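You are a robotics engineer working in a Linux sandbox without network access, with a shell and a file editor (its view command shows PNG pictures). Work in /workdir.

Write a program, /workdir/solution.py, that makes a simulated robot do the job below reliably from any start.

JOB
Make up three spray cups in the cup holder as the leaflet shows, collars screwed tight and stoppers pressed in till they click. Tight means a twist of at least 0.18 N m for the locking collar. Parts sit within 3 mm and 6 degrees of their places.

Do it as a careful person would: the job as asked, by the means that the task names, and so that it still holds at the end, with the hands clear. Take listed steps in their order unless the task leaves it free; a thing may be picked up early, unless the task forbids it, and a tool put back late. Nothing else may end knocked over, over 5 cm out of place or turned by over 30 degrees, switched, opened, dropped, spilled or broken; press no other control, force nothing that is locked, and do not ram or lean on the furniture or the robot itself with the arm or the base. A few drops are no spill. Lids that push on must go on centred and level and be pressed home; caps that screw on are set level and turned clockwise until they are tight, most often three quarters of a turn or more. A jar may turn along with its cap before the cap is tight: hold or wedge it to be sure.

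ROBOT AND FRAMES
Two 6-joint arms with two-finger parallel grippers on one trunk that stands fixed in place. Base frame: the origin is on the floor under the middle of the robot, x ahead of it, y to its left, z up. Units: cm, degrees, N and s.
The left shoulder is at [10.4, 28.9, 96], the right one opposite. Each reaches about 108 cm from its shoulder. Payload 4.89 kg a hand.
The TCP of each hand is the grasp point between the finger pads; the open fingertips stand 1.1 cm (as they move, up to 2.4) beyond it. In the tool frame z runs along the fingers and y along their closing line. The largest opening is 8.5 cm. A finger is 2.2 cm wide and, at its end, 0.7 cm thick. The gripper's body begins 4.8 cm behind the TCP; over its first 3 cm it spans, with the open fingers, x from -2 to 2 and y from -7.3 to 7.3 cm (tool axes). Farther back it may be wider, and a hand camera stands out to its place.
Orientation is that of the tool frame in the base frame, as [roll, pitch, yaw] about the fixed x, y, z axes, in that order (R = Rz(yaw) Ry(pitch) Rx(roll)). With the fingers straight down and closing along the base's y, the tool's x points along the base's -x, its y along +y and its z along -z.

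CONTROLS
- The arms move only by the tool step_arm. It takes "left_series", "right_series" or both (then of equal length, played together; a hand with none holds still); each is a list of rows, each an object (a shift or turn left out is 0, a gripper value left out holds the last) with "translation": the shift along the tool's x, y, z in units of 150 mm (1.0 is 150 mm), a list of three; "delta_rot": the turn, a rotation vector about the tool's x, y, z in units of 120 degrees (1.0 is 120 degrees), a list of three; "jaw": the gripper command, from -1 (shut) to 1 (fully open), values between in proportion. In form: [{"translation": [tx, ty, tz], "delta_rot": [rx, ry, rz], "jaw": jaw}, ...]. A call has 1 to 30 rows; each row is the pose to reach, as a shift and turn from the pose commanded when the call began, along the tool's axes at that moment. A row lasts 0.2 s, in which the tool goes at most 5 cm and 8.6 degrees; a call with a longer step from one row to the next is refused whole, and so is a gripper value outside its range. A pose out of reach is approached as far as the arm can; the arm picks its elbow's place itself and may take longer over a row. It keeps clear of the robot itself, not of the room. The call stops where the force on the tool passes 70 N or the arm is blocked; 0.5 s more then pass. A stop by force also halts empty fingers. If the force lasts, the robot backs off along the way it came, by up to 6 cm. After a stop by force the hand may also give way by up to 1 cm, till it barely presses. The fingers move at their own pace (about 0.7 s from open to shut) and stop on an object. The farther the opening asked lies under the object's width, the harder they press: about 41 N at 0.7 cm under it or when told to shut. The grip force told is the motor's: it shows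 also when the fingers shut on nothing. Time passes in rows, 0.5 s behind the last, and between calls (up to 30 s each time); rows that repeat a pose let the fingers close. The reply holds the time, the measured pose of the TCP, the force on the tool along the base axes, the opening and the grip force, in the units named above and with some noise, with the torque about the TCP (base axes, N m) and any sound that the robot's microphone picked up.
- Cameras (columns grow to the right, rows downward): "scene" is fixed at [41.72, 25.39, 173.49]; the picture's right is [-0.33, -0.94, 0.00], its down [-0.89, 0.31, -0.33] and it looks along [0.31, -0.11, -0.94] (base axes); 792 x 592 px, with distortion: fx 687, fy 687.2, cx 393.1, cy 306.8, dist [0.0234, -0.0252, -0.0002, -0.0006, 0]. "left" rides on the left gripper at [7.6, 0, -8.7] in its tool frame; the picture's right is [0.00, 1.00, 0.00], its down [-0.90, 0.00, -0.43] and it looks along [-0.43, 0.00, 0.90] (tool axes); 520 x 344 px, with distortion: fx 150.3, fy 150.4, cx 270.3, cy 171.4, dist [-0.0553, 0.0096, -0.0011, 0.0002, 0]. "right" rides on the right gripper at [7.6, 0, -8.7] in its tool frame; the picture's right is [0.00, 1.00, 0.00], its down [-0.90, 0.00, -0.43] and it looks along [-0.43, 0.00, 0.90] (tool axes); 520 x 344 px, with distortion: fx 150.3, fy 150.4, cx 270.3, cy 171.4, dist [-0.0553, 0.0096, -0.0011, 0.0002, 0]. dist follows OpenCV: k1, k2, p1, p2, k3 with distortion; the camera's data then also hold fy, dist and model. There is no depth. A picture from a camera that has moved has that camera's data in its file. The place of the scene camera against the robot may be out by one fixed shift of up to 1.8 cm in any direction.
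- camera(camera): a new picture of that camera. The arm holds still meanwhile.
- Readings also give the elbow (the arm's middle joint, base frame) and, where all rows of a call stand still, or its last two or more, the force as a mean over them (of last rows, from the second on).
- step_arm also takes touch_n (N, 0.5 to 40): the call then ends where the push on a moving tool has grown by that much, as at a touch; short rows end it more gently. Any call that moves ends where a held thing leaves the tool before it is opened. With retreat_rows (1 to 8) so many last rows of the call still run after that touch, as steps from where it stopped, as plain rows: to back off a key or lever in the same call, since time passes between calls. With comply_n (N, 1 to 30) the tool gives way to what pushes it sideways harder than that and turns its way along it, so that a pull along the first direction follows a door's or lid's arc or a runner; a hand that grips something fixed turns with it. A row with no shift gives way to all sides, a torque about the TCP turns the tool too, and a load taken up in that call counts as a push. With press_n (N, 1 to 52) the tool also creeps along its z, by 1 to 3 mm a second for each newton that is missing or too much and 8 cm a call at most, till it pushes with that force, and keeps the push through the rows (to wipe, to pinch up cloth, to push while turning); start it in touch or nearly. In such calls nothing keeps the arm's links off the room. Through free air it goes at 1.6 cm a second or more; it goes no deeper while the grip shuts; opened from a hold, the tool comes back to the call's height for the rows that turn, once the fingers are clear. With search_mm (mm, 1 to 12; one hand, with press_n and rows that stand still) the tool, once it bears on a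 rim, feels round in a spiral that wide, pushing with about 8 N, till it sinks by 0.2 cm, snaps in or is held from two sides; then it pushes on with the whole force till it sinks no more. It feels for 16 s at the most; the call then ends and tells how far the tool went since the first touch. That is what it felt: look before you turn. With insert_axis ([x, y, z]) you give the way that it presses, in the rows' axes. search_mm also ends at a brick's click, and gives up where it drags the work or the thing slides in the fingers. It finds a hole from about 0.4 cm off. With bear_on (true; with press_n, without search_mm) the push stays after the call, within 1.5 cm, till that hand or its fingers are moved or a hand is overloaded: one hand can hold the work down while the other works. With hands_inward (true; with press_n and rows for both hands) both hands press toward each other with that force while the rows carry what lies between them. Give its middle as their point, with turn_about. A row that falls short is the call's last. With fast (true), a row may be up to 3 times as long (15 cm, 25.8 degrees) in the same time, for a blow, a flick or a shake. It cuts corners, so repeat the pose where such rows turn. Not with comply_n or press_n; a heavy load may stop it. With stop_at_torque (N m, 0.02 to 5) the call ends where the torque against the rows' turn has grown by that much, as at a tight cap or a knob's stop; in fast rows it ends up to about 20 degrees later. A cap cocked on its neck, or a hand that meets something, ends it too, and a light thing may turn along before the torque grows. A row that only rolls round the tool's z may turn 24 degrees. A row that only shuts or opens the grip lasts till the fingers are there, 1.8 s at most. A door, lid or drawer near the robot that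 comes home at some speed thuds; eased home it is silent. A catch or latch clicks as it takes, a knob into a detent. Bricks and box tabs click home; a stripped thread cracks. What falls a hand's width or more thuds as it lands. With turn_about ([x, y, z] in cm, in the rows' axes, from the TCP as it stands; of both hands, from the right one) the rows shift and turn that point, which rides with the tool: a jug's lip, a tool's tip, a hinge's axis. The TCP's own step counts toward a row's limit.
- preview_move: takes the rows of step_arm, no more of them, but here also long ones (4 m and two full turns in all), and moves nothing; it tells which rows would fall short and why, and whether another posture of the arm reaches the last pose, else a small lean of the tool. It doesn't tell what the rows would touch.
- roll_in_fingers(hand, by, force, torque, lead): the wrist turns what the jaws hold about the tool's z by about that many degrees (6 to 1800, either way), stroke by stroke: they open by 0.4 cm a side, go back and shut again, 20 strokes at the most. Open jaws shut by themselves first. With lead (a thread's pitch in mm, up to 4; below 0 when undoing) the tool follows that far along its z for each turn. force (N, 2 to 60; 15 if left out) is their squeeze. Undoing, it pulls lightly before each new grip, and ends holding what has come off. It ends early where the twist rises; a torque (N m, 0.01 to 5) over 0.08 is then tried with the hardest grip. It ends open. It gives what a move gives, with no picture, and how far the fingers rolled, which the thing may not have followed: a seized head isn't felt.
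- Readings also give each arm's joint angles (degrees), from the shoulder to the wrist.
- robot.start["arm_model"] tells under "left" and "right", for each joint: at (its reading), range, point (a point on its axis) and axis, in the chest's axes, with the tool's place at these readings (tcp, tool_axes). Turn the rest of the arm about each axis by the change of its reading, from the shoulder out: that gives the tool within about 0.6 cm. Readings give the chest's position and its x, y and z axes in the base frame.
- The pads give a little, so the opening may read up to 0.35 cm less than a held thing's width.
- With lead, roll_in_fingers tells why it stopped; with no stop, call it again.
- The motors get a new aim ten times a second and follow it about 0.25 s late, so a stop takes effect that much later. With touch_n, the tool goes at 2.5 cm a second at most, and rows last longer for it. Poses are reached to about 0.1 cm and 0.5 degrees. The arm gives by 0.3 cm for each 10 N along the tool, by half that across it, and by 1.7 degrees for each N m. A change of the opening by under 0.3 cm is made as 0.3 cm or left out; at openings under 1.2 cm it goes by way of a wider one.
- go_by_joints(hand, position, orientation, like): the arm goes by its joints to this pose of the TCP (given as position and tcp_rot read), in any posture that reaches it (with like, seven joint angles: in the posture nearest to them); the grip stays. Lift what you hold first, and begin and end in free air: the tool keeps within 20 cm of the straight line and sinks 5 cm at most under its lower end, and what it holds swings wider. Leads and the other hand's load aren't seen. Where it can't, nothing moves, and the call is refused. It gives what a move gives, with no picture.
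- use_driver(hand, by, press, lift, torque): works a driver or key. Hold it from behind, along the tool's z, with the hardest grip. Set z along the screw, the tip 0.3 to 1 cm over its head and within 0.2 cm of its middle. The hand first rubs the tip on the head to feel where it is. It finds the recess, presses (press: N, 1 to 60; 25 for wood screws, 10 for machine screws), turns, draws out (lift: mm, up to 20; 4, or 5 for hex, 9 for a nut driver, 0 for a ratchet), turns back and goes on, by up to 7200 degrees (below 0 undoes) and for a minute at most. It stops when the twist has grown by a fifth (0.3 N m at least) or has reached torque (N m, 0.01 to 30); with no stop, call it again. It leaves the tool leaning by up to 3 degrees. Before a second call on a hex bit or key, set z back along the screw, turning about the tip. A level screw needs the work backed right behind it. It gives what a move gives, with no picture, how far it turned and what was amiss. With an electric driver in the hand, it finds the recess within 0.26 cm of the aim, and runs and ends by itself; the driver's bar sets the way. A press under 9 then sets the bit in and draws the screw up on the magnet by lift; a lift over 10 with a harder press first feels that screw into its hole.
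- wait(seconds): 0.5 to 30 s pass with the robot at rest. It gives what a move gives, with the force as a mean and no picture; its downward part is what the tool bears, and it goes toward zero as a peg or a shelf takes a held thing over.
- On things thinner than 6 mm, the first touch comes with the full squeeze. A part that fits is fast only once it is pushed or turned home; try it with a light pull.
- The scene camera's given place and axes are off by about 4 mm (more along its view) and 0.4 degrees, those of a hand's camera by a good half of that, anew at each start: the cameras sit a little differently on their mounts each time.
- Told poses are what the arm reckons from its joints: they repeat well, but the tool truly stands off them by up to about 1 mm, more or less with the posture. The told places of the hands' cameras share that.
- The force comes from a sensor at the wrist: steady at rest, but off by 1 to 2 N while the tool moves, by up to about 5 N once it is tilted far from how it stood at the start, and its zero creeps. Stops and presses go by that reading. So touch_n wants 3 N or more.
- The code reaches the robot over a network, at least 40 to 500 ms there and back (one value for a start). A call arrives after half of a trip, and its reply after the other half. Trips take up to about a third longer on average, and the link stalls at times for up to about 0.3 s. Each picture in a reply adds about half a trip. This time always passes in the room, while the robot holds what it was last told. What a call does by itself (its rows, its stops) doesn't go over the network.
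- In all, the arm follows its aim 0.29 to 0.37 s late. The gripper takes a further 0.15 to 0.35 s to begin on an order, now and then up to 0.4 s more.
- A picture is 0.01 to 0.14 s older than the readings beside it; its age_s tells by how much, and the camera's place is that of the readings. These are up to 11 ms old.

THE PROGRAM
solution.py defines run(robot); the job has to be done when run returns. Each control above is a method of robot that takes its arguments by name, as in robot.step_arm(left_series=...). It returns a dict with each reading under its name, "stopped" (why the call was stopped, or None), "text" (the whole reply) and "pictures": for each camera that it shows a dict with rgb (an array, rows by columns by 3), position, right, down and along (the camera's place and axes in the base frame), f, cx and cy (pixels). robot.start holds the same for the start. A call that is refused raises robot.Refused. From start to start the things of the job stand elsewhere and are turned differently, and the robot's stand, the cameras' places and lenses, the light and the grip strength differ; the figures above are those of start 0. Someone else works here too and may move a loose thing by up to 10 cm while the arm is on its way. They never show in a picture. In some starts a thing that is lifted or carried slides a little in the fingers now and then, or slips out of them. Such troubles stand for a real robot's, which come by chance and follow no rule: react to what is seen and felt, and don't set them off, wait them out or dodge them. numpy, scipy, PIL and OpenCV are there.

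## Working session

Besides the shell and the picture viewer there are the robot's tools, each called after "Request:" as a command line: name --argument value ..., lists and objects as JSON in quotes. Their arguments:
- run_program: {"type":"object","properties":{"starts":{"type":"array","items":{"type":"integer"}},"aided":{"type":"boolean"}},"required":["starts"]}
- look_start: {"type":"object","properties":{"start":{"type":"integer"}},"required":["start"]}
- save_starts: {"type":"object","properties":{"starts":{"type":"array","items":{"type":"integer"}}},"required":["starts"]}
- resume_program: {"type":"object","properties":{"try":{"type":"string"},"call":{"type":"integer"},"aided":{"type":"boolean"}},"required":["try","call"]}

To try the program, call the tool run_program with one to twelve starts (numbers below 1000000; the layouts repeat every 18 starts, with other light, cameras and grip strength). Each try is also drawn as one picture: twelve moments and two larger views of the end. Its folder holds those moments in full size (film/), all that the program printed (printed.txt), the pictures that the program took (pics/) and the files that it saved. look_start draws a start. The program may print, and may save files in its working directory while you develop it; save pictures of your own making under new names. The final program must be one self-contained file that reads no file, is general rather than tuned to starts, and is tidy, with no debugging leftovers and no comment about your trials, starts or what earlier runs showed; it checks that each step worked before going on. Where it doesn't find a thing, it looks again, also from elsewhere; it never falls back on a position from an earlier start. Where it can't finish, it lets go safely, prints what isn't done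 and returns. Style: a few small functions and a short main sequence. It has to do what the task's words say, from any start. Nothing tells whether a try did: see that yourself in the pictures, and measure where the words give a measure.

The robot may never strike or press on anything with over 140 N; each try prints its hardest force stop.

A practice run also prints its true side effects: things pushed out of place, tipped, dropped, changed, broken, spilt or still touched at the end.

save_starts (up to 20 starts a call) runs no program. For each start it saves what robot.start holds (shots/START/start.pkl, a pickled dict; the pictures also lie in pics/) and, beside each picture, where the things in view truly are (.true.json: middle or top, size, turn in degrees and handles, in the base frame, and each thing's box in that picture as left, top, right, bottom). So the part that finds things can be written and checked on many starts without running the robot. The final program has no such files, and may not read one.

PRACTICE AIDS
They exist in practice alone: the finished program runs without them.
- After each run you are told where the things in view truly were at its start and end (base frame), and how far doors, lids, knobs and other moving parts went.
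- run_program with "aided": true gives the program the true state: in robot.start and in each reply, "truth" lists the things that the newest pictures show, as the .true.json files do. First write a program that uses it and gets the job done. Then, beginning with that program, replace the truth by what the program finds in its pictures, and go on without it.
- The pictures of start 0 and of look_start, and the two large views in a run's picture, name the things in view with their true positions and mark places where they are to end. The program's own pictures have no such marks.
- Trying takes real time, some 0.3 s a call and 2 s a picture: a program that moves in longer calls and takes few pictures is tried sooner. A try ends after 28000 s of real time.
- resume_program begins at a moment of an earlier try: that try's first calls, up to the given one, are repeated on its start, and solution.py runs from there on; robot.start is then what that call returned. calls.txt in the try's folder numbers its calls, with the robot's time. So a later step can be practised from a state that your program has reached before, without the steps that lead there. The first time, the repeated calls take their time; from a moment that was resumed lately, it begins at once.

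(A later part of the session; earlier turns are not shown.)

View /workdir/pics/a.png

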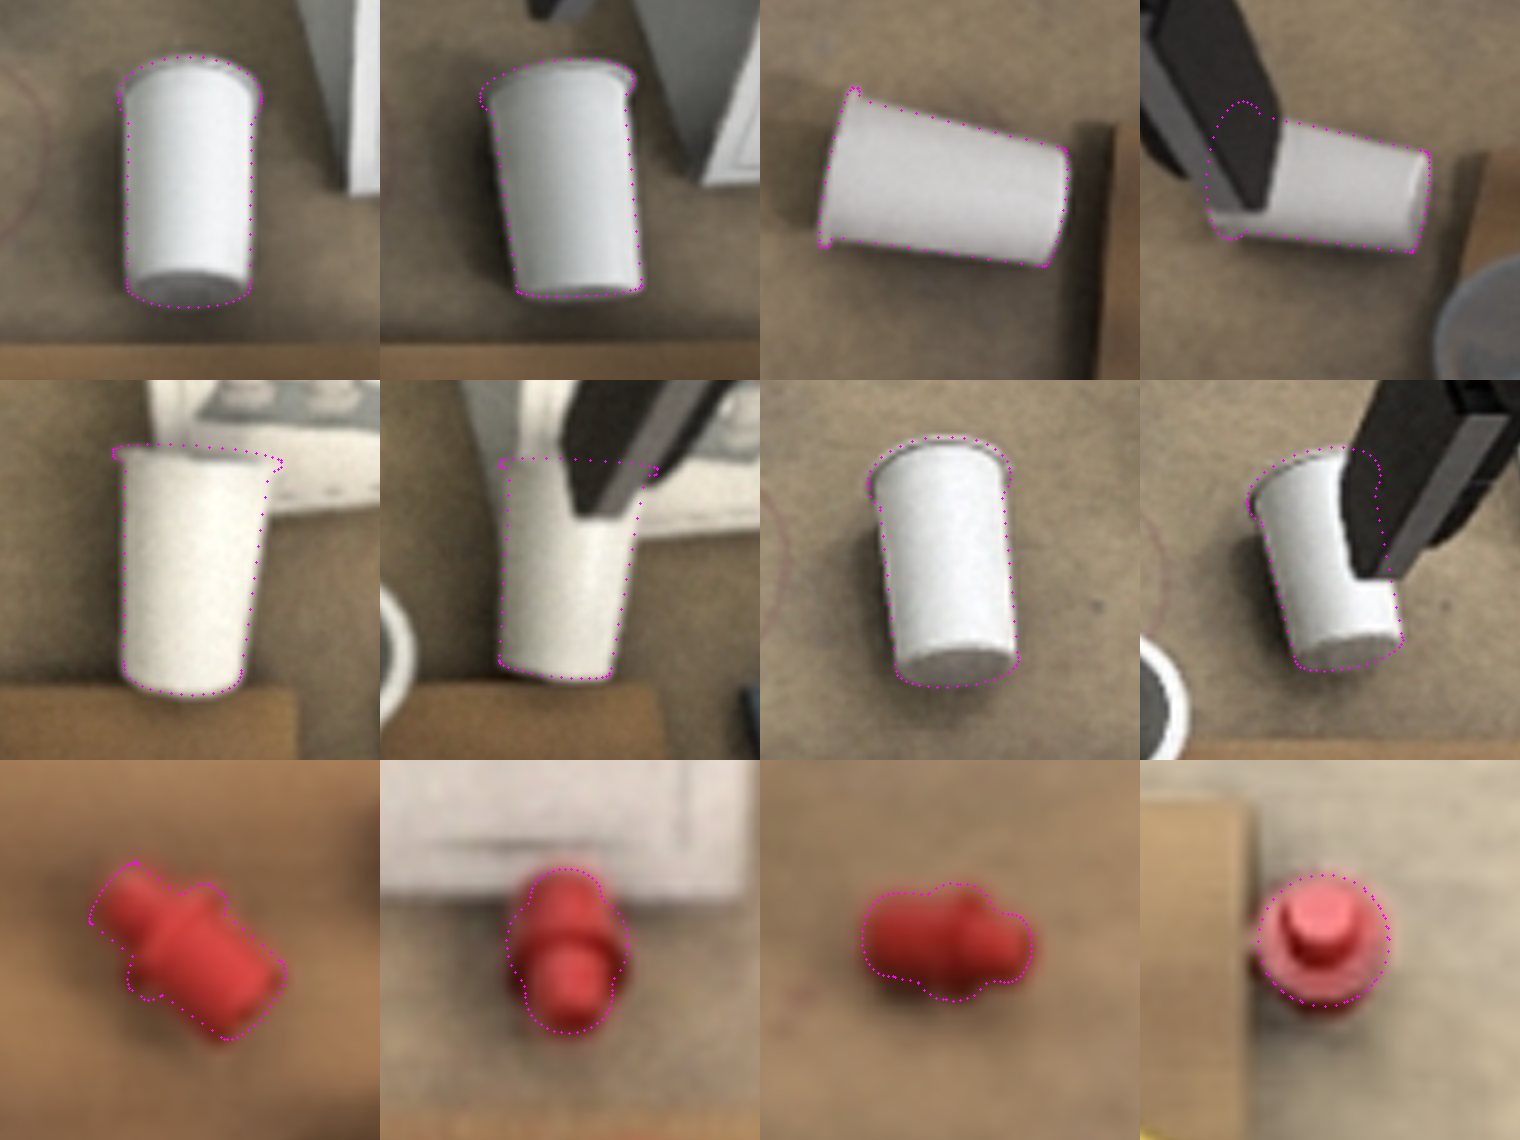

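```bash
cd /workdir; ls; ls src dev; wc -l src/*.py; cat src/a_base.py src/b_arm.py
```

```text
dev
pics
runs
shots
solution.py
src
start0
tab.py
dev:
acc.py
cam.py
data.py
det.py
e1.py
e2.py
e3.py
e4.py
e5.py
e6.py
e7.py
e8.py
lib0.py
mont.py
off.py
old_arm.py
t1.py
wrap.py

src:
a_base.py
b_arm.py
c_view.py
d_part.py
e_map.py
   74 src/a_base.py
   92 src/b_arm.py
  128 src/c_view.py
  163 src/d_part.py
   95 src/e_map.py
  552 total
"""Makes up three lined spray cups in the holder: cups, liners, lids, collars, stoppers.

Lengths are in cm, angles in degrees, forces in N; poses are in the robot's base frame.
"""
import itertools
from dataclasses import dataclass, replace

import cv2
import numpy as np
from scipy import ndimage, optimize, stats
from scipy.spatial.transform import Rotation

UP = np.array([0.0, 0.0, 1.0])
DOWN = np.diag([-1.0, 1.0, -1.0])
BENCH, BOARD, PLATE, RING = 74.0, 75.2, 75.0, 77.25
RING_PITCH, RING_RADIUS = 8.8, 2.58


class Trouble(Exception):
    """A step did not work."""


def norm(v):
    return np.linalg.norm(v, axis=-1)


def unit(v):
    return v / np.maximum(norm(v), 1e-9)[..., None]


def turn(vector):
    """The rotation matrix of a rotation vector in degrees."""
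    return Rotation.from_rotvec(vector, degrees=True).as_matrix()


def angle(a, b):
    return np.degrees(np.arccos(np.clip(np.sum(a * b, -1), -1, 1)))


def heading(degrees):
    a = np.radians(degrees)
    return np.stack([np.cos(a), np.sin(a), 0 * a], -1)


def frame(axis):
    """Axes (as columns) whose third is the given one."""
    x = unit(np.cross([0.0, 1.0, 0.0] if abs(axis[1]) < 0.9 else UP, axis))
    return np.stack([x, np.cross(axis, x), axis], 1)


def lattice(*axes):
    return np.stack(np.meshgrid(*axes, indexing="ij"), -1)


def ramp(values, low, high):
    return np.clip((values - low) / (high - low), 0, 1)


def tip_length(opening):
    """How far the fingertips stand beyond the TCP."""
    return 5.7 * np.sqrt(1 - ((opening / 2 - 0.57) / 5.7) ** 2) - 3.26


def finger_boxes(opening):
    """The fingers and their links as boxes (x, y and z ranges) in the tool frame."""
    gap, tip = opening / 2, tip_length(opening)
    half = [((-1.1, 1.1), (gap, gap + 0.75), (tip - 0.7, tip)),
            ((-1.1, 1.1), (gap, gap + 1.35), (tip - 3.7, tip - 0.7)),
            ((-1.4, 1.4), (gap, gap + 3.1), (tip - 5.7, tip - 3.5)),
            ((-2.0, 2.0), (max(gap - 1.5, 0), gap + 1.5), (tip - 5.7, tip - 3.8)),
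            ((-2.0, 2.0), (0, min(gap + 4.5, 7.3)), (-9.0, max(tip - 5.7, -4.8)))]
    return half + [(x, (-y[1], -y[0]), z) for x, y, z in half]


# ---------------------------------------------------------------- the arms

class Arm:
    """One arm: its kinematics and its moves."""

    def __init__(self, robot, name, readings):
        self.robot, self.name, self.readings = robot, name, readings
        self.side = 1 if name == "left" else -1
        self.base = np.add(robot.start["arm_model"][name]["point"][0], readings["chest position"])
        self.mount, self.bench_tone = np.zeros(6), None

    def read(self, what):
        return np.array(self.readings[f"{self.name}_{what}"])

    @property
    def pose(self):
        return self.read("position"), Rotation.from_euler("xyz", self.read("tcp_rot"), degrees=True).as_matrix()

    @property
    def opening(self):
        return float(self.read("opening"))

    def wrist(self, position, along):
        """The forearm's end and the direction of the link after it, for tool places and directions."""
        centre = position - 24.2 * along - self.base
        radius = np.maximum(np.hypot(centre[..., 0], centre[..., 1]), 14)
        plane = np.degrees(np.arctan2(centre[..., 1], centre[..., 0]) + self.side * np.arcsin(13.35 / radius))
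        normal = heading(plane + 90)
        link = unit(np.cross(along, normal))
        return self.base + centre - 10 * link + self.side * 13.35 * normal, link

    def stretch(self, position, along):
        return np.linalg.norm(self.wrist(position, along)[0] - self.base, axis=-1)

    def roll(self, position, axes):
        """The angle of the last joint, counted about the tool's z."""
        link = self.wrist(position, axes[..., 2])[1]
        return np.degrees(np.arctan2(np.sum(axes[..., 1] * link, -1), -np.sum(axes[..., 0] * link, -1)))

    def axes_at(self, position, along, roll):
        link = self.wrist(position, along)[1]
        return np.stack([-link, np.cross(link, along), along], -1) @ turn([0, 0, roll])

    def path(self, start, end, pace):
        """Poses on a straight line, with the last joint kept inside its range."""
        rolls = self.roll(*start), self.roll(*end)
        tilt = angle(start[1][:, 2], end[1][:, 2])
        swing = np.hypot(rolls[1] - rolls[0], tilt)
        count = int(max(np.linalg.norm(end[0] - start[0]) / pace, swing / 7.5, 0)) + 1
        while True:
            poses = [start]
            for s in np.arange(1, count + 1) / count:
                position = start[0] + s * (end[0] - start[0])
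                along = unit(start[1][:, 2] + s * (end[1][:, 2] - start[1][:, 2]))
                poses.append((position, self.axes_at(position, along, rolls[0] + s * (rolls[1] - rolls[0]))))
            axes = Rotation.from_matrix([pose[1] for pose in poses])
            if np.degrees((axes[:-1].inv() * axes[1:]).magnitude()).max() < 8.2:
                return poses[1:]
            count += 1

    def step(self, rows, **options):
        self.readings.update(self.robot.step_arm(**{f"{self.name}_series": rows}, **options))
        return self.readings["stopped"]

    def move(self, *waypoints, opening=None, pace=4.7, **options):
        """Goes through the poses; returns why it stopped early, if it did."""
        poses = [self.pose]
        for position, axes in waypoints:
            poses += self.path(poses[-1], (np.asarray(position, float), axes), pace)
        jaw = {} if opening is None else {"jaw": min(opening / 4.25 - 1, 1.0)}
        while len(poses) > 1:
            (origin, start), rows = poses[0], []
            for position, axes in poses[1:31]:
                rotation = Rotation.from_matrix(start.T @ axes).as_rotvec(degrees=True)
                if np.linalg.norm(rotation) > 170:
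                    break
                rows.append({"translation": ((position - origin) @ start / 15).tolist(),
                             "delta_rot": (rotation / 120).tolist(), **jaw})
            if self.step(rows, **options):
                return self.readings["stopped"]
            poses = poses[len(rows):]

    def shift(self, offset, **options):
        position, axes = self.pose
        return self.move((position + offset, axes), **options)

    def grip(self, opening):
        self.step([{"jaw": min(opening / 4.25 - 1, 1.0)}])

    def spin(self, degrees, pace=23, **options):
        count = int(np.ceil(abs(degrees) / pace))
        return self.step([{"delta_rot": [0, 0, degrees * (i + 1) / count / 120]} for i in range(count)], **options)
```

```bash
cd /workdir; cat src/c_view.py src/d_part.py
```

```text
# ---------------------------------------------------------------- pictures

class View:
    """A picture of a hand camera, sorted into the colours of the job."""

    def __init__(self, picture, arm):
        self.lens = picture
        self.told = np.array(picture["position"]), np.array([picture[k] for k in ("right", "down", "along")])
        self.remount(arm.mount)
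        self.clear = self.beside_hand(arm)
        light = np.log(cv2.GaussianBlur(picture["rgb"].astype(np.float32), (0, 0), 0.6) + 4)
        red, green, blue = np.moveaxis(light, -1, 0)
        tones = np.stack([blue - red, green - (red + blue) / 2, light.mean(-1)], -1)
        if arm.bench_tone is None:
            below = self.pixels(lattice(np.arange(60, 85.0), self.position[1] + np.arange(-40, 40.0), [BENCH]))
            seen = tones[below[..., 1].astype(int), below[..., 0].astype(int)][self.at(self.clear, below) > 0.9]
            counts, edges = np.histogram(seen[:, 0], np.arange(-0.6, -0.1, 0.01))
            commonest = edges[ndimage.gaussian_filter1d(counts * 1.0, 2).argmax()]
            arm.bench_tone = np.median(seen[abs(seen[:, 0] - commonest) < 0.05], 0)
        blue, green, self.bright = np.moveaxis(tones - arm.bench_tone, -1, 0)
        plain = ramp(abs(green + 0.01), 0.16, 0.1)
        self.colours = {"pale": ramp(blue, 0.03, 0.22) * plain,
                        "teal": ramp(blue, 0.2, 0.8) * ramp(green, 0.03, 0.15),
                        "yellow": ramp(green, 0.04, 0.2) * ramp(blue, 0.3, 0.1),
                        "red": ramp(green, -0.06, -0.3),
                        "wood": ramp(blue, -0.08, -0.22) * plain,
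                        "dark": ramp(self.bright, -0.7, -1.1) * ramp(blue, -0.1, 0.1) * plain}
        self.colours["ground"] = 1 - np.max([v for k, v in self.colours.items() if k != "wood"], 0)
        self.colours["plate"] = ramp(blue, 0.28, 0.38) * plain
        self.blue = blue
        glare = ramp(picture["rgb"][..., :2].min(-1).astype(np.float32), 238, 250)
        self.shapes = dict(self.colours, yellow=np.maximum(self.colours["yellow"], glare))
        cast, tint = arm.bench_tone[:2]
        red, green, blue = np.moveaxis(np.exp(light - [0, cast / 2 + tint, cast]).astype(np.float32), -1, 0)
        self.contrasts = {"pale": blue - red, "teal": blue + green - 2 * red, "red": red + blue - 2 * green,
                          "yellow": np.maximum(2 * green - red - blue, 60 * glare)}

    def remount(self, mount):
        position, axes = self.told
        self.position, self.axes = position + mount[:3] @ axes, turn(mount[3:]) @ axes

    def pixels(self, points):
        """Where points show; those out of view land on the picture's border."""
        local = (points - self.position) @ self.axes.T
        depth = np.maximum(local[..., 2], 0.05)
        x, y = local[..., 0] / depth, local[..., 1] / depth
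        k1, k2, p1, p2, k3 = self.lens["dist"]
        r2 = np.minimum(x * x + y * y, 5.0)
        scale = 1 + r2 * (k1 + r2 * (k2 + r2 * k3)) + 2 * (p1 * np.clip(y, -3, 3) + p2 * np.clip(x, -3, 3))
        rows, columns = self.lens["rgb"].shape[:2]
        return np.stack([np.clip((x * scale + p2 * r2) * self.lens["f"] + self.lens["cx"], 0, columns - 1),
                         np.clip((y * scale + p1 * r2) * self.lens["fy"] + self.lens["cy"], 0, rows - 1)], -1)

    @staticmethod
    def at(image, pixels):
        return ndimage.map_coordinates(image, [pixels[..., 1], pixels[..., 0]], order=1)

    def beside_hand(self, arm):
        """1 where the picture shows the room, 0 on the hand and on the border."""
        position, axes = arm.pose
        mask = np.zeros(self.lens["rgb"].shape[:2], np.uint8)
        for box in finger_boxes(arm.opening):
            corners = self.pixels(position + lattice(*box).reshape(-1, 3) @ axes.T)
            cv2.fillConvexPoly(mask, cv2.convexHull(corners.round().astype(np.int32)), 1)
        mask[[0, -1]] = mask[:, [0, -1]] = 1
        return 1 - cv2.dilate(mask, np.ones((7, 7), np.uint8)).astype(np.float32)


def votes(views, points, colour):
    """How many of the views show the colour at the points."""
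    pixels = [view.pixels(points) for view in views]
    return sum(view.at(view.colours[colour] * view.clear, at) for view, at in zip(views, pixels))


def ring_scores(view, centres, radius):
    """How much each centre looks like that of a bright level ring, and how much of the ring shows."""
    spokes = heading(np.arange(0, 360, 10))
    inner, ridge, outer = (view.pixels(centres[..., None, :] + r * spokes) for r in radius + np.array([-0.45, 0, 0.45]))
    shown = view.at(view.clear, outer) * view.at(view.clear, inner)
    light = np.exp(view.bright)
    rise = 2 * view.at(light, ridge) - view.at(light, inner) - view.at(light, outer)
    return (rise * shown).sum(-1) / np.maximum(shown.sum(-1), 12), shown.mean(-1)


def find_ring(view, guess, radius=RING_RADIUS):
    """The centre of the bright ring near the guess, or None."""
    for step in (0.15, 0.04, 0.01):
        offsets = step * np.arange(-5, 6)
        centres = guess + lattice(offsets, offsets, [0]).reshape(-1, 3)
        scores, shown = ring_scores(view, centres, radius)
        guess = centres[scores.argmax()]
    return guess if scores.max() > 0.2 and shown[scores.argmax()] > 0.75 else None


def find_holder(view):
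    """The centres of the holder's three rings, from right to left, or None."""
    centres = lattice(np.arange(45, 100, 0.4), np.arange(-30, 40, 0.4), [RING])[:, :, 0]
    plate = ndimage.uniform_filter(votes([view], centres, "plate"), 18)
    scores = np.zeros_like(plate)
    scores[plate > 0.4] = ring_scores(view, centres[plate > 0.4], RING_RADIUS)[0]
    best, rings = 0.15, None
    for way in RING_PITCH * heading(np.arange(60, 121, 2)):
        row = np.min([ndimage.shift(scores, i * way[:2] / 0.4, order=1) for i in (-1, 0, 1)], 0)
        if row.max() > best:
            best, rings = row.max(), centres.reshape(-1, 3)[row.argmax()] + np.outer([-1, 0, 1], way)
    return rings


def calibrate(views, rings):
    """The camera's offset on its mount, and the rings' centres, that fit all views best."""
    sightings = [(view, i, find_ring(view, ring)) for view in views for i, ring in enumerate(rings)]
    sightings = [(view, i, view.pixels(centre)) for view, i, centre in sightings if centre is not None]
    if len(sightings) < 6:
        raise Trouble("the holder's rings are not seen well")

    def misfit(values):
        for view in views:
            view.remount(values[:6])
        centres = rings + np.pad(values[6:].reshape(3, 2), ((0, 0), (0, 1)))
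        errors = [view.pixels(centres[i]) - pixel for view, i, pixel in sightings]
        return np.concatenate([*errors, values[:6], np.diff(centres, 2, axis=0)[0] * 20,
                               [20 * (norm(centres[2] - centres[0]) - 2 * RING_PITCH)]])

    values = optimize.least_squares(misfit, np.zeros(12), loss="soft_l1", f_scale=0.4).x
    calibrate.res = misfit(values)[:2*len(sightings)]
    return values[:6], rings + np.pad(values[6:].reshape(3, 2), ((0, 0), (0, 1)))


# ---------------------------------------------------------------- the parts

@dataclass(frozen=True)
class Kind:
    """A kind of part: a stack of cone slices (low height, low radius, high height, high radius)."""
    name: str
    colour: str
    slices: tuple
    rests: tuple
    hole: float = 0.0

    @property
    def height(self):
        return self.slices[-1][2]

    @property
    def radius(self):
        return np.max(np.array(self.slices)[:, 1::2])


CUP = Kind("cup", "pale", ((0, 2.17, 7.2, 2.5),), (0, 87.4, 180))
LINER = Kind("liner", "pale", ((0, 1.85, 6.65, 2.15), (6.65, 2.5, 6.8, 2.5)), (0, 84.4, 180))
LID = Kind("lid", "teal", ((0, 1.95, 0.67, 1.95), (0.67, 2.46, 0.8, 2.47), (0.8, 1.92, 1.8, 1.92),
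                           (1.8, 1.92, 2.25, 0.85), (2.25, 0.85, 3.6, 0.85)), (0, 30))
COLLAR = Kind("collar", "yellow", ((0, 2.84, 1.55, 2.95),), (0,), hole=1.95)
STOPPER = Kind("stopper", "red", ((0, 0.5, 1.0, 0.52), (1.0, 0.88, 1.2, 0.88), (1.2, 0.69, 2.48, 0.66)), (0, 98, 180))
KINDS = CUP, LINER, LID, COLLAR, STOPPER


@dataclass(eq=False)
class Part:
    """A part with the middle of its lower end and its axis; match tells how well it fitted the pictures."""
    kind: Kind
    foot: np.ndarray
    axis: np.ndarray
    match: float = 0.0

    @property
    def centre(self):
        return self.foot + self.axis * self.kind.height / 2

    @property
    def tilt(self):
        return angle(self.axis, UP)

    @property
    def lowest(self):
        height, radius = np.reshape(self.kind.slices, (-1, 2)).T
        return self.foot[2] + np.min(height * self.axis[2] - radius * norm(self.axis[:2]))

    def resting(self, level):
        return replace(self, foot=self.foot + (level - self.lowest) * UP)

    def hides(self, eye, points):
        """Whether the lines from the eye through the points meet the part."""
        axes = frame(self.axis)
        start, rays = (eye - self.foot) @ axes, (points - eye) @ axes
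        low, low_radius, high, high_radius = np.array(self.kind.slices).T[..., None]
        ends = (np.array([low, high]) - start[2]) / (rays[:, 2] + 1e-9)
        nearest = -(rays[:, :2] @ start[:2]) / (np.sum(rays[:, :2] ** 2, 1) + 1e-9)
        x, y, z = np.moveaxis(start + np.array([*ends, np.clip(nearest, ends.min(0), ends.max(0))])[..., None] * rays, -1, 0)
        return (np.hypot(x, y) < low_radius + (high_radius - low_radius) * (z - low) / (high - low)).any((0, 1))

    def outline(self, eye):
        """Points of the outline seen from the eye, and the outward directions there."""
        axes = frame(self.axis)
        start = (eye - self.foot) @ axes
        spokes = heading(np.arange(0, 360, 10))
        height, radius = np.unique(np.reshape(self.kind.slices, (-1, 2)), axis=0).T[..., None, None]
        rims = radius * spokes + height * UP
        out = unit(np.cross(spokes[:, [1, 0, 2]] * [-1, 1, 0], rims - start))
        points, outward = [rims.reshape(-1, 3)], [(out * np.sign(np.sum(out * spokes, -1))[..., None]).reshape(-1, 3)]
        for low, low_radius, high, high_radius in self.kind.slices:
            slope = (high_radius - low_radius) / (high - low)
            cosine = (low_radius + slope * (start[2] - low)) / (norm(start[:2]) + 1e-9)
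            rises = np.arange(0.2, high - low - 0.1, self.kind.radius / 5)[:, None]
            for side in (-1, 1) if abs(cosine) < 1 else ():
                spoke = heading(np.degrees(np.arctan2(start[1], start[0]) + side * np.arccos(cosine)))
                points.append((low_radius + slope * rises) * spoke + (low + rises) * UP)
                outward.append(unit(spoke - slope * UP) + 0 * rises)
        points, outward = self.foot + np.concatenate(points) @ axes.T, np.concatenate(outward) @ axes.T
        shown = ~self.hides(eye, points + 0.02 * outward)
        points, outward = points[shown], outward[shown]
        if self.kind.hole:
            rim = self.foot + (self.kind.hole * spokes + self.kind.height * UP) @ axes.T
            inward = unit(np.cross(rim - eye, np.cross(spokes @ axes.T, self.axis)))
            points, outward = np.r_[points, rim], np.r_[outward, inward]
        return points, outward


def edge_offsets(part, view, reach, others):
    """Outline points, their outward directions, cm per pixel, and the offset and strength of the edge there."""
    points, outward = part.outline(view.position)
    for other in others:
        if norm(other.centre - view.position) < norm(part.centre - view.position):
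            shown = ~other.hides(view.position, points + 0.1 * outward)
            points, outward = points[shown], outward[shown]
    pixels = view.pixels(points)
    stride = view.pixels(points + 0.05 * outward) - pixels
    shown = view.at(view.clear, pixels + 2 * unit(stride)) > 0.9
    points, outward, pixels, stride = points[shown], outward[shown], pixels[shown], stride[shown]
    steps = np.arange(-reach - 1.5, reach + 1.6, 0.5)
    lines = pixels[:, None] + steps[:, None] * unit(stride)[:, None]
    shape, contrast = view.at(view.shapes[part.kind.colour], lines), view.at(view.contrasts[part.kind.colour], lines)
    falls, steps = np.maximum(shape[:, :-6] - shape[:, 6:], 0), steps[3:-3]
    near = abs(steps - steps[(falls * np.exp(-0.5 * (steps / reach) ** 2)).argmax(1), None]) < 2.1
    slopes = (contrast[:, 2:-4] - contrast[:, 4:-2]) * near
    weights = np.maximum(slopes - 0.5 * slopes.max(1, keepdims=True), 0) + 1e-9 * near
    return points, outward, 0.05 / (norm(stride) + 1e-9), weights @ steps / weights.sum(1), (falls * near).max(1)


def fit(part, views, slack=(2, 2, 2, 40, 40, 40), axes=np.eye(3), reaches=(6, 5, 4, 3, 3, 3), others=()):
    """The part moved onto its outline in the views; slack is the shift and turn expected along the axes."""
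    basis = np.eye(7)
    basis[:3, :3] = basis[3:6, 3:6] = axes
    prior = basis @ np.diag(np.array([*slack[:3], *np.radians(slack[3:]), 0.3]) ** -2.0) @ basis.T
    moved = np.zeros(7)
    for reach in reaches:
        points, outward, size, offset, strength = map(
            np.concatenate, zip(*(edge_offsets(part, view, reach, others) for view in views)))
        slopes = np.c_[np.c_[outward, np.cross(points - part.centre, outward)] / size[:, None], np.ones(len(size))]
        errors, step = offset - moved[6], np.zeros(7)
        for spread in (reach / 2, reach / 4, reach / 5):
            weights = strength ** 2 / (1 + ((errors - slopes @ step) / spread) ** 2)
            step = np.linalg.solve(slopes.T * weights @ slopes + prior, slopes.T * weights @ errors - prior @ moved)
        moved += step
        axis = turn(np.degrees(step[3:6])) @ part.axis
        agreement = strength * np.exp(-((errors - slopes @ step) / 0.8) ** 2)
        part = Part(part.kind, part.centre + step[:3] - axis * part.kind.height / 2, axis,
                    agreement.sum() / max(len(size), 15))
    part.bias = moved[6]; part.n=len(size)
    return part


def poses(kind, centre, level):
    """The ways in which a part can rest about that place."""
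    for tilt in kind.rests:
        for bearing in range(0, 360, 45) if tilt % 180 else [0]:
            axis = turn(tilt * heading(bearing)) @ UP
            yield Part(kind, centre - axis * kind.height / 2, axis).resting(level)


def looks(part, views):
    """The brightness and the blueness of a part's surface."""
    samples = []
    for view in views:
        points, outward = part.outline(view.position)
        pixels = view.pixels(np.r_[points - 0.25 * outward, points - 0.8 * outward])
        pixels = pixels[view.at(view.clear, pixels) > 0.9]
        samples.append([view.at(view.bright, pixels), view.at(view.blue, pixels)])
    return np.percentile(np.concatenate(samples, 1), 75, axis=1) if sum(len(s[0]) for s in samples) else np.zeros(2)


def identify(kinds, centre, level, views, others=()):
    """The part, in the pose that fits best, which the views show about that place."""
    tries = [fit(part, views[:3], (1, 1, 0.6, 20, 20, 20), reaches=(8, 5, 3), others=others)
             for kind in kinds for part in poses(kind, centre, level)]
    tries.sort(key=lambda part: -part.match)
    best = [fit(part, views, others=others) for kind in kinds for part in [p for p in tries if p.kind is kind][:3]]
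    identify.all = best
    return max(best, key=lambda part: part.match)
```

```bash
cd /workdir; cat src/e_map.py; cat dev/off.py dev/det.py dev/data.py
```

```text
# ---------------------------------------------------------------- the bench

class Bench:
    """What stands where: the fixed things as a map of heights, the loose parts and the parts in the holder."""
    CELL = 0.2

    def __init__(self, rings, views):
        self.rings, self.middle = rings, rings[1]
        self.corner = self.middle[:2] - [45, 75]
        self.cells = lattice(*(c + np.arange(0, size, self.CELL) for c, size in zip(self.corner, (90, 150))), [0])[:, :, 0]
        self.loose, self.stacks = [], [[], [], []]
        x, y = np.moveaxis(self.cells[..., :2], -1, 0)
        self.front, self.wall = self.edges(views)
        self.floor = np.where(self.boards(views), BOARD, BENCH)
        offset = self.cells[..., :2] - self.middle[:2]
        way = unit(rings[2] - rings[0])[:2]
        self.holder = (abs(offset @ way) < 12.7) & (abs(offset @ [way[1], -way[0]]) < 4.7)
        self.floor[self.holder] = PLATE
        self.fixed = np.maximum(self.floor, self.leaflet(views))
        for ring in rings:
            self.fixed[norm(self.cells[..., :2] - ring[:2]) < 2.8] = RING + 0.2
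        self.fixed[y > self.wall] = 200
        self.sockets = []

    def at(self, heights, points):
        index = ((points[..., :2] - self.corner) / self.CELL + 0.5).astype(int)
        return heights[np.clip(index[..., 0], 0, len(heights) - 1), np.clip(index[..., 1], 0, heights.shape[1] - 1)]

    def edges(self, views):
        """The x of the bench's front edge and the y of its left end, where the wall is."""
        points = lattice(self.middle[0] + np.arange(-40, 8, 0.5), self.middle[1] + np.arange(-15, 75, 0.5), [BENCH])[:, :, 0]
        ground = votes(views, points, "ground") / (sum(v.at(v.clear, v.pixels(points)) for v in views) + 0.01) > 0.75
        front = np.argmax(ground[:, :100].mean(1) > 0.6)
        return points[front, 0, 0], points[0, np.flatnonzero(ground[front:].mean(0) > 0.4)[-1], 1]

    def boards(self, views):
        cells = self.cells + BOARD * UP
        wood = votes(views, cells, "wood") > 0.6 * votes(views, cells, "ground") + 0.2
        wood = ndimage.binary_opening(wood & (cells[..., 0] > self.front), iterations=2)
        labels, count = ndimage.label(ndimage.binary_closing(wood, iterations=3))
        mask = np.zeros(wood.shape, np.uint8)
        for label in range(1, count + 1):
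            where = np.argwhere(labels == label)[:, ::-1]
            if len(where) * self.CELL ** 2 > 100:
                cv2.fillConvexPoly(mask, cv2.boxPoints(cv2.minAreaRect(where)).round().astype(np.int32), 1)
                self.dbg = getattr(self,'dbg',[])+[cv2.minAreaRect(where)]
        return mask > 0

    def leaflet(self, views):
        """The heights of the leaflet, which stands behind the holder and leans back."""
        points = lattice(self.middle[0] + np.arange(5.5, 25, 0.1), self.middle[1] + np.arange(-16, 11.0), [BENCH])[:, :, 0]
        covered = ndimage.minimum_filter1d(votes(views, points, "pale") > votes(views, points, "ground") * 3, 8, axis=0, origin=-4)
        feet = points[covered.argmax(0), np.arange(points.shape[1])]
        slope, start = stats.siegelslopes(feet[:, 0], feet[:, 1])
        foot, along = np.array([start, 0, BENCH]), unit(np.array([slope, 1, 0]))
        back = np.cross(along, UP)
        spans = self.middle[1] + np.arange(-40, 40, 0.2)
        points = foot + spans[:, None] * along + 8 * (UP + back / 2)
        labels = ndimage.label(votes(views, points, "ground") < 0.3 * votes(views, points, "pale") + 0.5)[0]
        ends = spans[labels == labels[len(spans) // 2]][[0, -1]]
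        self.dbg2 = slope, start + slope*self.middle[1] - self.middle[0], ends - self.middle[1]
        depth, span = (self.cells - foot) @ back, (self.cells - foot) @ along
        return np.where((span > ends[0]) & (span < ends[1]) & (depth > 0), np.minimum(BENCH + 2.1 * depth, 102), 0)

    def find_parts(self, views, region):
        """The loose parts that the views show on the cells of the region."""
        cells, floor = self.cells[::2, ::2], self.floor[::2, ::2]
        region = region[::2, ::2] & (cells[..., 0] > self.front - 2) & (self.fixed[::2, ::2] < RING)
        found = []
        for kinds, rise in ((CUP, LINER), 2.4), ((LID,), 1.0), ((COLLAR,), 1.2), ((STOPPER,), 1.0):
            points = cells[region] + (floor[region] + rise)[:, None] * UP
            coloured = votes(views, points, kinds[0].colour)
            solid = np.zeros(region.shape, np.float32)
            solid[region] = (coloured > 1.2) & (coloured > 4 * votes(views, points, "ground"))
            size = int(kinds[0].radius / self.CELL) // 2 * 2 + 1
            disc = cv2.getStructuringElement(cv2.MORPH_ELLIPSE, (size, size)).astype(np.float32)
            for _ in range(16):
                share = ndimage.gaussian_filter(cv2.filter2D(solid, -1, disc / disc.sum()), 1)
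                if share.max() < 0.3:
                    break
                centre = cells.reshape(-1, 3)[share.argmax()]
                nearest = sorted(views, key=lambda view: norm(view.position - centre)
                                 + 50 * (view.at(view.clear, view.pixels(centre + [[0, 0, 77]]))[0] < 0.5))
                part = identify(kinds, centre, self.at(self.floor, centre), nearest[:5], found)
                part.all = identify.all; part.share=share.max(); part.looks=looks(part,nearest[:5])
                solid[norm(cells[..., :2] - centre[:2]) < 0.8 * kinds[0].radius] = 0
                if part.match > 0.3 and all(norm(part.centre - p.centre) > 0.6 * (part.kind.radius + p.kind.radius) for p in found):
                    found.append(part)
                    for height in (0.25, 0.75):
                        middle = part.foot + height * part.kind.height * part.axis
                        solid[norm(cells[..., :2] - middle[:2]) < part.kind.radius + 0.6] = 0
                else: print('      rej',part.kind.name,part.centre,round(part.match,2),round(part.share,2))
        return found


# offline access to the program's code and to saved shots
import sys,glob,types,time; sys.path.insert(0,'/workdir/dev')
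from data import *; from mont import mont
exec(compile(''.join(open(f).read() for f in sorted(glob.glob('/workdir/src/*.py'))),'/tmp/all.py','exec')); open('/tmp/all.py','w').write(''.join(open(f).read() for f in sorted(glob.glob('/workdir/src/*.py'))))
np.set_printoptions(precision=2,suppress=True,linewidth=200)
class Rec:
    def __init__(s,n):
        s.S=shots(n); s.st=start(n); s.rd=dict(s.st); rb=types.SimpleNamespace(start=s.st)
        if 'arm_model' not in s.st: s.st['arm_model']={'left':{'point':[[6,42,0]]},'right':{'point':[[6,-42,0]]}}
        s.arms={k:Arm(rb,k,s.rd) for k in('left','right')}
    def view(s,k):
        sh=s.S[k]; s.rd.update(sh); v=View(sh['pic'],s.arms[sh['cam']]); v.shot=sh; return v
    def views(s,cam,tag): return [s.view(k) for k,sh in enumerate(s.S) if sh['cam']==cam and sh['tag'].startswith(tag)]
def flip(im): return np.ascontiguousarray(im[::-1,::-1])
def classes(v):
    im=np.zeros(v.clear.shape+(3,))
    for k,c in dict(pale=(255,255,255),teal=(0,200,200),yellow=(255,255,0),red=(255,0,0),wood=(120,70,20),dark=(-255,-255,0)).items(): im+=v.colours[k][...,None]*c
    return (np.clip(im,0,255)*(0.3+0.7*v.clear[...,None])).astype(np.uint8)
NAMES={'outer cup':CUP,'cup liner':LINER,'strainer lid':LID,'locking collar':COLLAR,'spout stopper':STOPPER}
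def truths(sh): return [t for t in sh['truth'] if t['name'] in NAMES]
def calibrated(n):
    r=Rec(n); hx,hy=r.S[-1]['holder']; r.rings=np.array([[hx,hy+d,RING] for d in(-8.8,0,8.8)])
    for cam in('left','right'): r.arms[cam].mount,r.arms[cam].rings=calibrate(r.views(cam,'first')+r.views(cam,'calib'),r.rings)
    return r
def draw(v,parts,scale=2,col=(255,0,255)):
    im=cv2.resize(v.lens['rgb'],None,fx=scale,fy=scale,interpolation=cv2.INTER_CUBIC)
    for p in parts:
        for u in v.pixels(p.outline(v.position)[0]): cv2.circle(im,tuple(((u+.5)*scale-.5).round().astype(int).tolist()),0 if scale<3 else 1,col,-1)
    return im
def crop(v,p,half=45,scale=5,parts=None):
    u=v.pixels(p.centre).round().astype(int); im=draw(v,parts if parts is not None else [p],scale)
    im=np.pad(im,((half*scale,)*2,(half*scale,)*2,(0,0)))
    return flip(im[u[1]*scale:(u[1]+2*half)*scale,u[0]*scale:(u[0]+2*half)*scale])
exec(open('/workdir/dev/off.py').read())
for n in map(int,sys.argv[1:]):
    r=calibrated(n); t0=time.time()
    hs=[find_holder(r.views(c,'first')[0]) for c in('left','right')]; t1=time.time()
    V={c:r.views(c,'survey')+r.views(c,'first') for c in('left','right')}
    b=Bench(r.arms['left'].rings,V['left']+V['right']); t2=time.time()
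    print(n,'holder',[None if h is None else abs(h-r.rings).max().round(1).item() for h in hs],'front',round(b.front-b.middle[0],1),'wall',round(b.wall-b.middle[1],1),'leaf',*[np.round(x,2) for x in b.dbg2],'boards',[((np.array(d[0][::-1])*.2+b.corner).round(1).tolist(),(np.array(d[1])*.2).round(1).tolist(),round(d[2])) for d in b.dbg])
    P=[]
    for c,s in(('left',1),('right',-1)):
        d=(b.cells[...,1]-b.middle[1])*s; P+=b.find_parts(V[c],(d>-2)&(d<58))
    T=truths(V['left'][0].shot); out=[]
    for p in P:
        t=min(T,key=lambda t:norm(p.centre-t['centre'])); e=norm(p.centre-t['centre'])
        bad=e>.35 or NAMES[t['name']] is not p.kind or abs(p.tilt-t['tilt'])>8
        if bad or p.match<.5: print('   ','BAD' if bad else 'low',p.kind.name,p.centre,round(p.tilt),round(p.match,2),'|',t['name'],t['centre'],t['tilt'],[(q.kind.name[0],round(q.tilt),round(q.match,2)) for q in p.all])
        if p.kind.colour=='pale': print(t['name'][-3:],t['tilt'],*p.looks.round(2),*[round(max(q.match for q in p.all if q.kind is k),2) for k in(CUP,LINER)],file=open('/tmp/looks.txt','a'))
    for t in T:
        if not any(norm(p.centre-t['centre'])<1.5 for p in P): print('    MISSED',t['name'],t['centre'],t['tilt'])
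    print('    times',round(t1-t0,1),round(t2-t1,1),round(time.time()-t2,1))
import pickle,glob,cv2,numpy as np
def shots(run):
    d=glob.glob(f'/workdir/runs/{run}' if '_' in str(run) else f'/workdir/runs/01[678]_start{run}')[0]
    S=pickle.load(open(d+'/shots.pkl','rb'))
    for s in S:
        if s['pic']['rgb'].ndim<3: s['pic']['rgb']=cv2.imdecode(s['pic']['rgb'],1)
    return S
def start(run):
    d=glob.glob(f'/workdir/runs/{run}' if '_' in str(run) else f'/workdir/runs/01[678]_start{run}')[0]
    return pickle.load(open(d+'/start.pkl','rb'))
```

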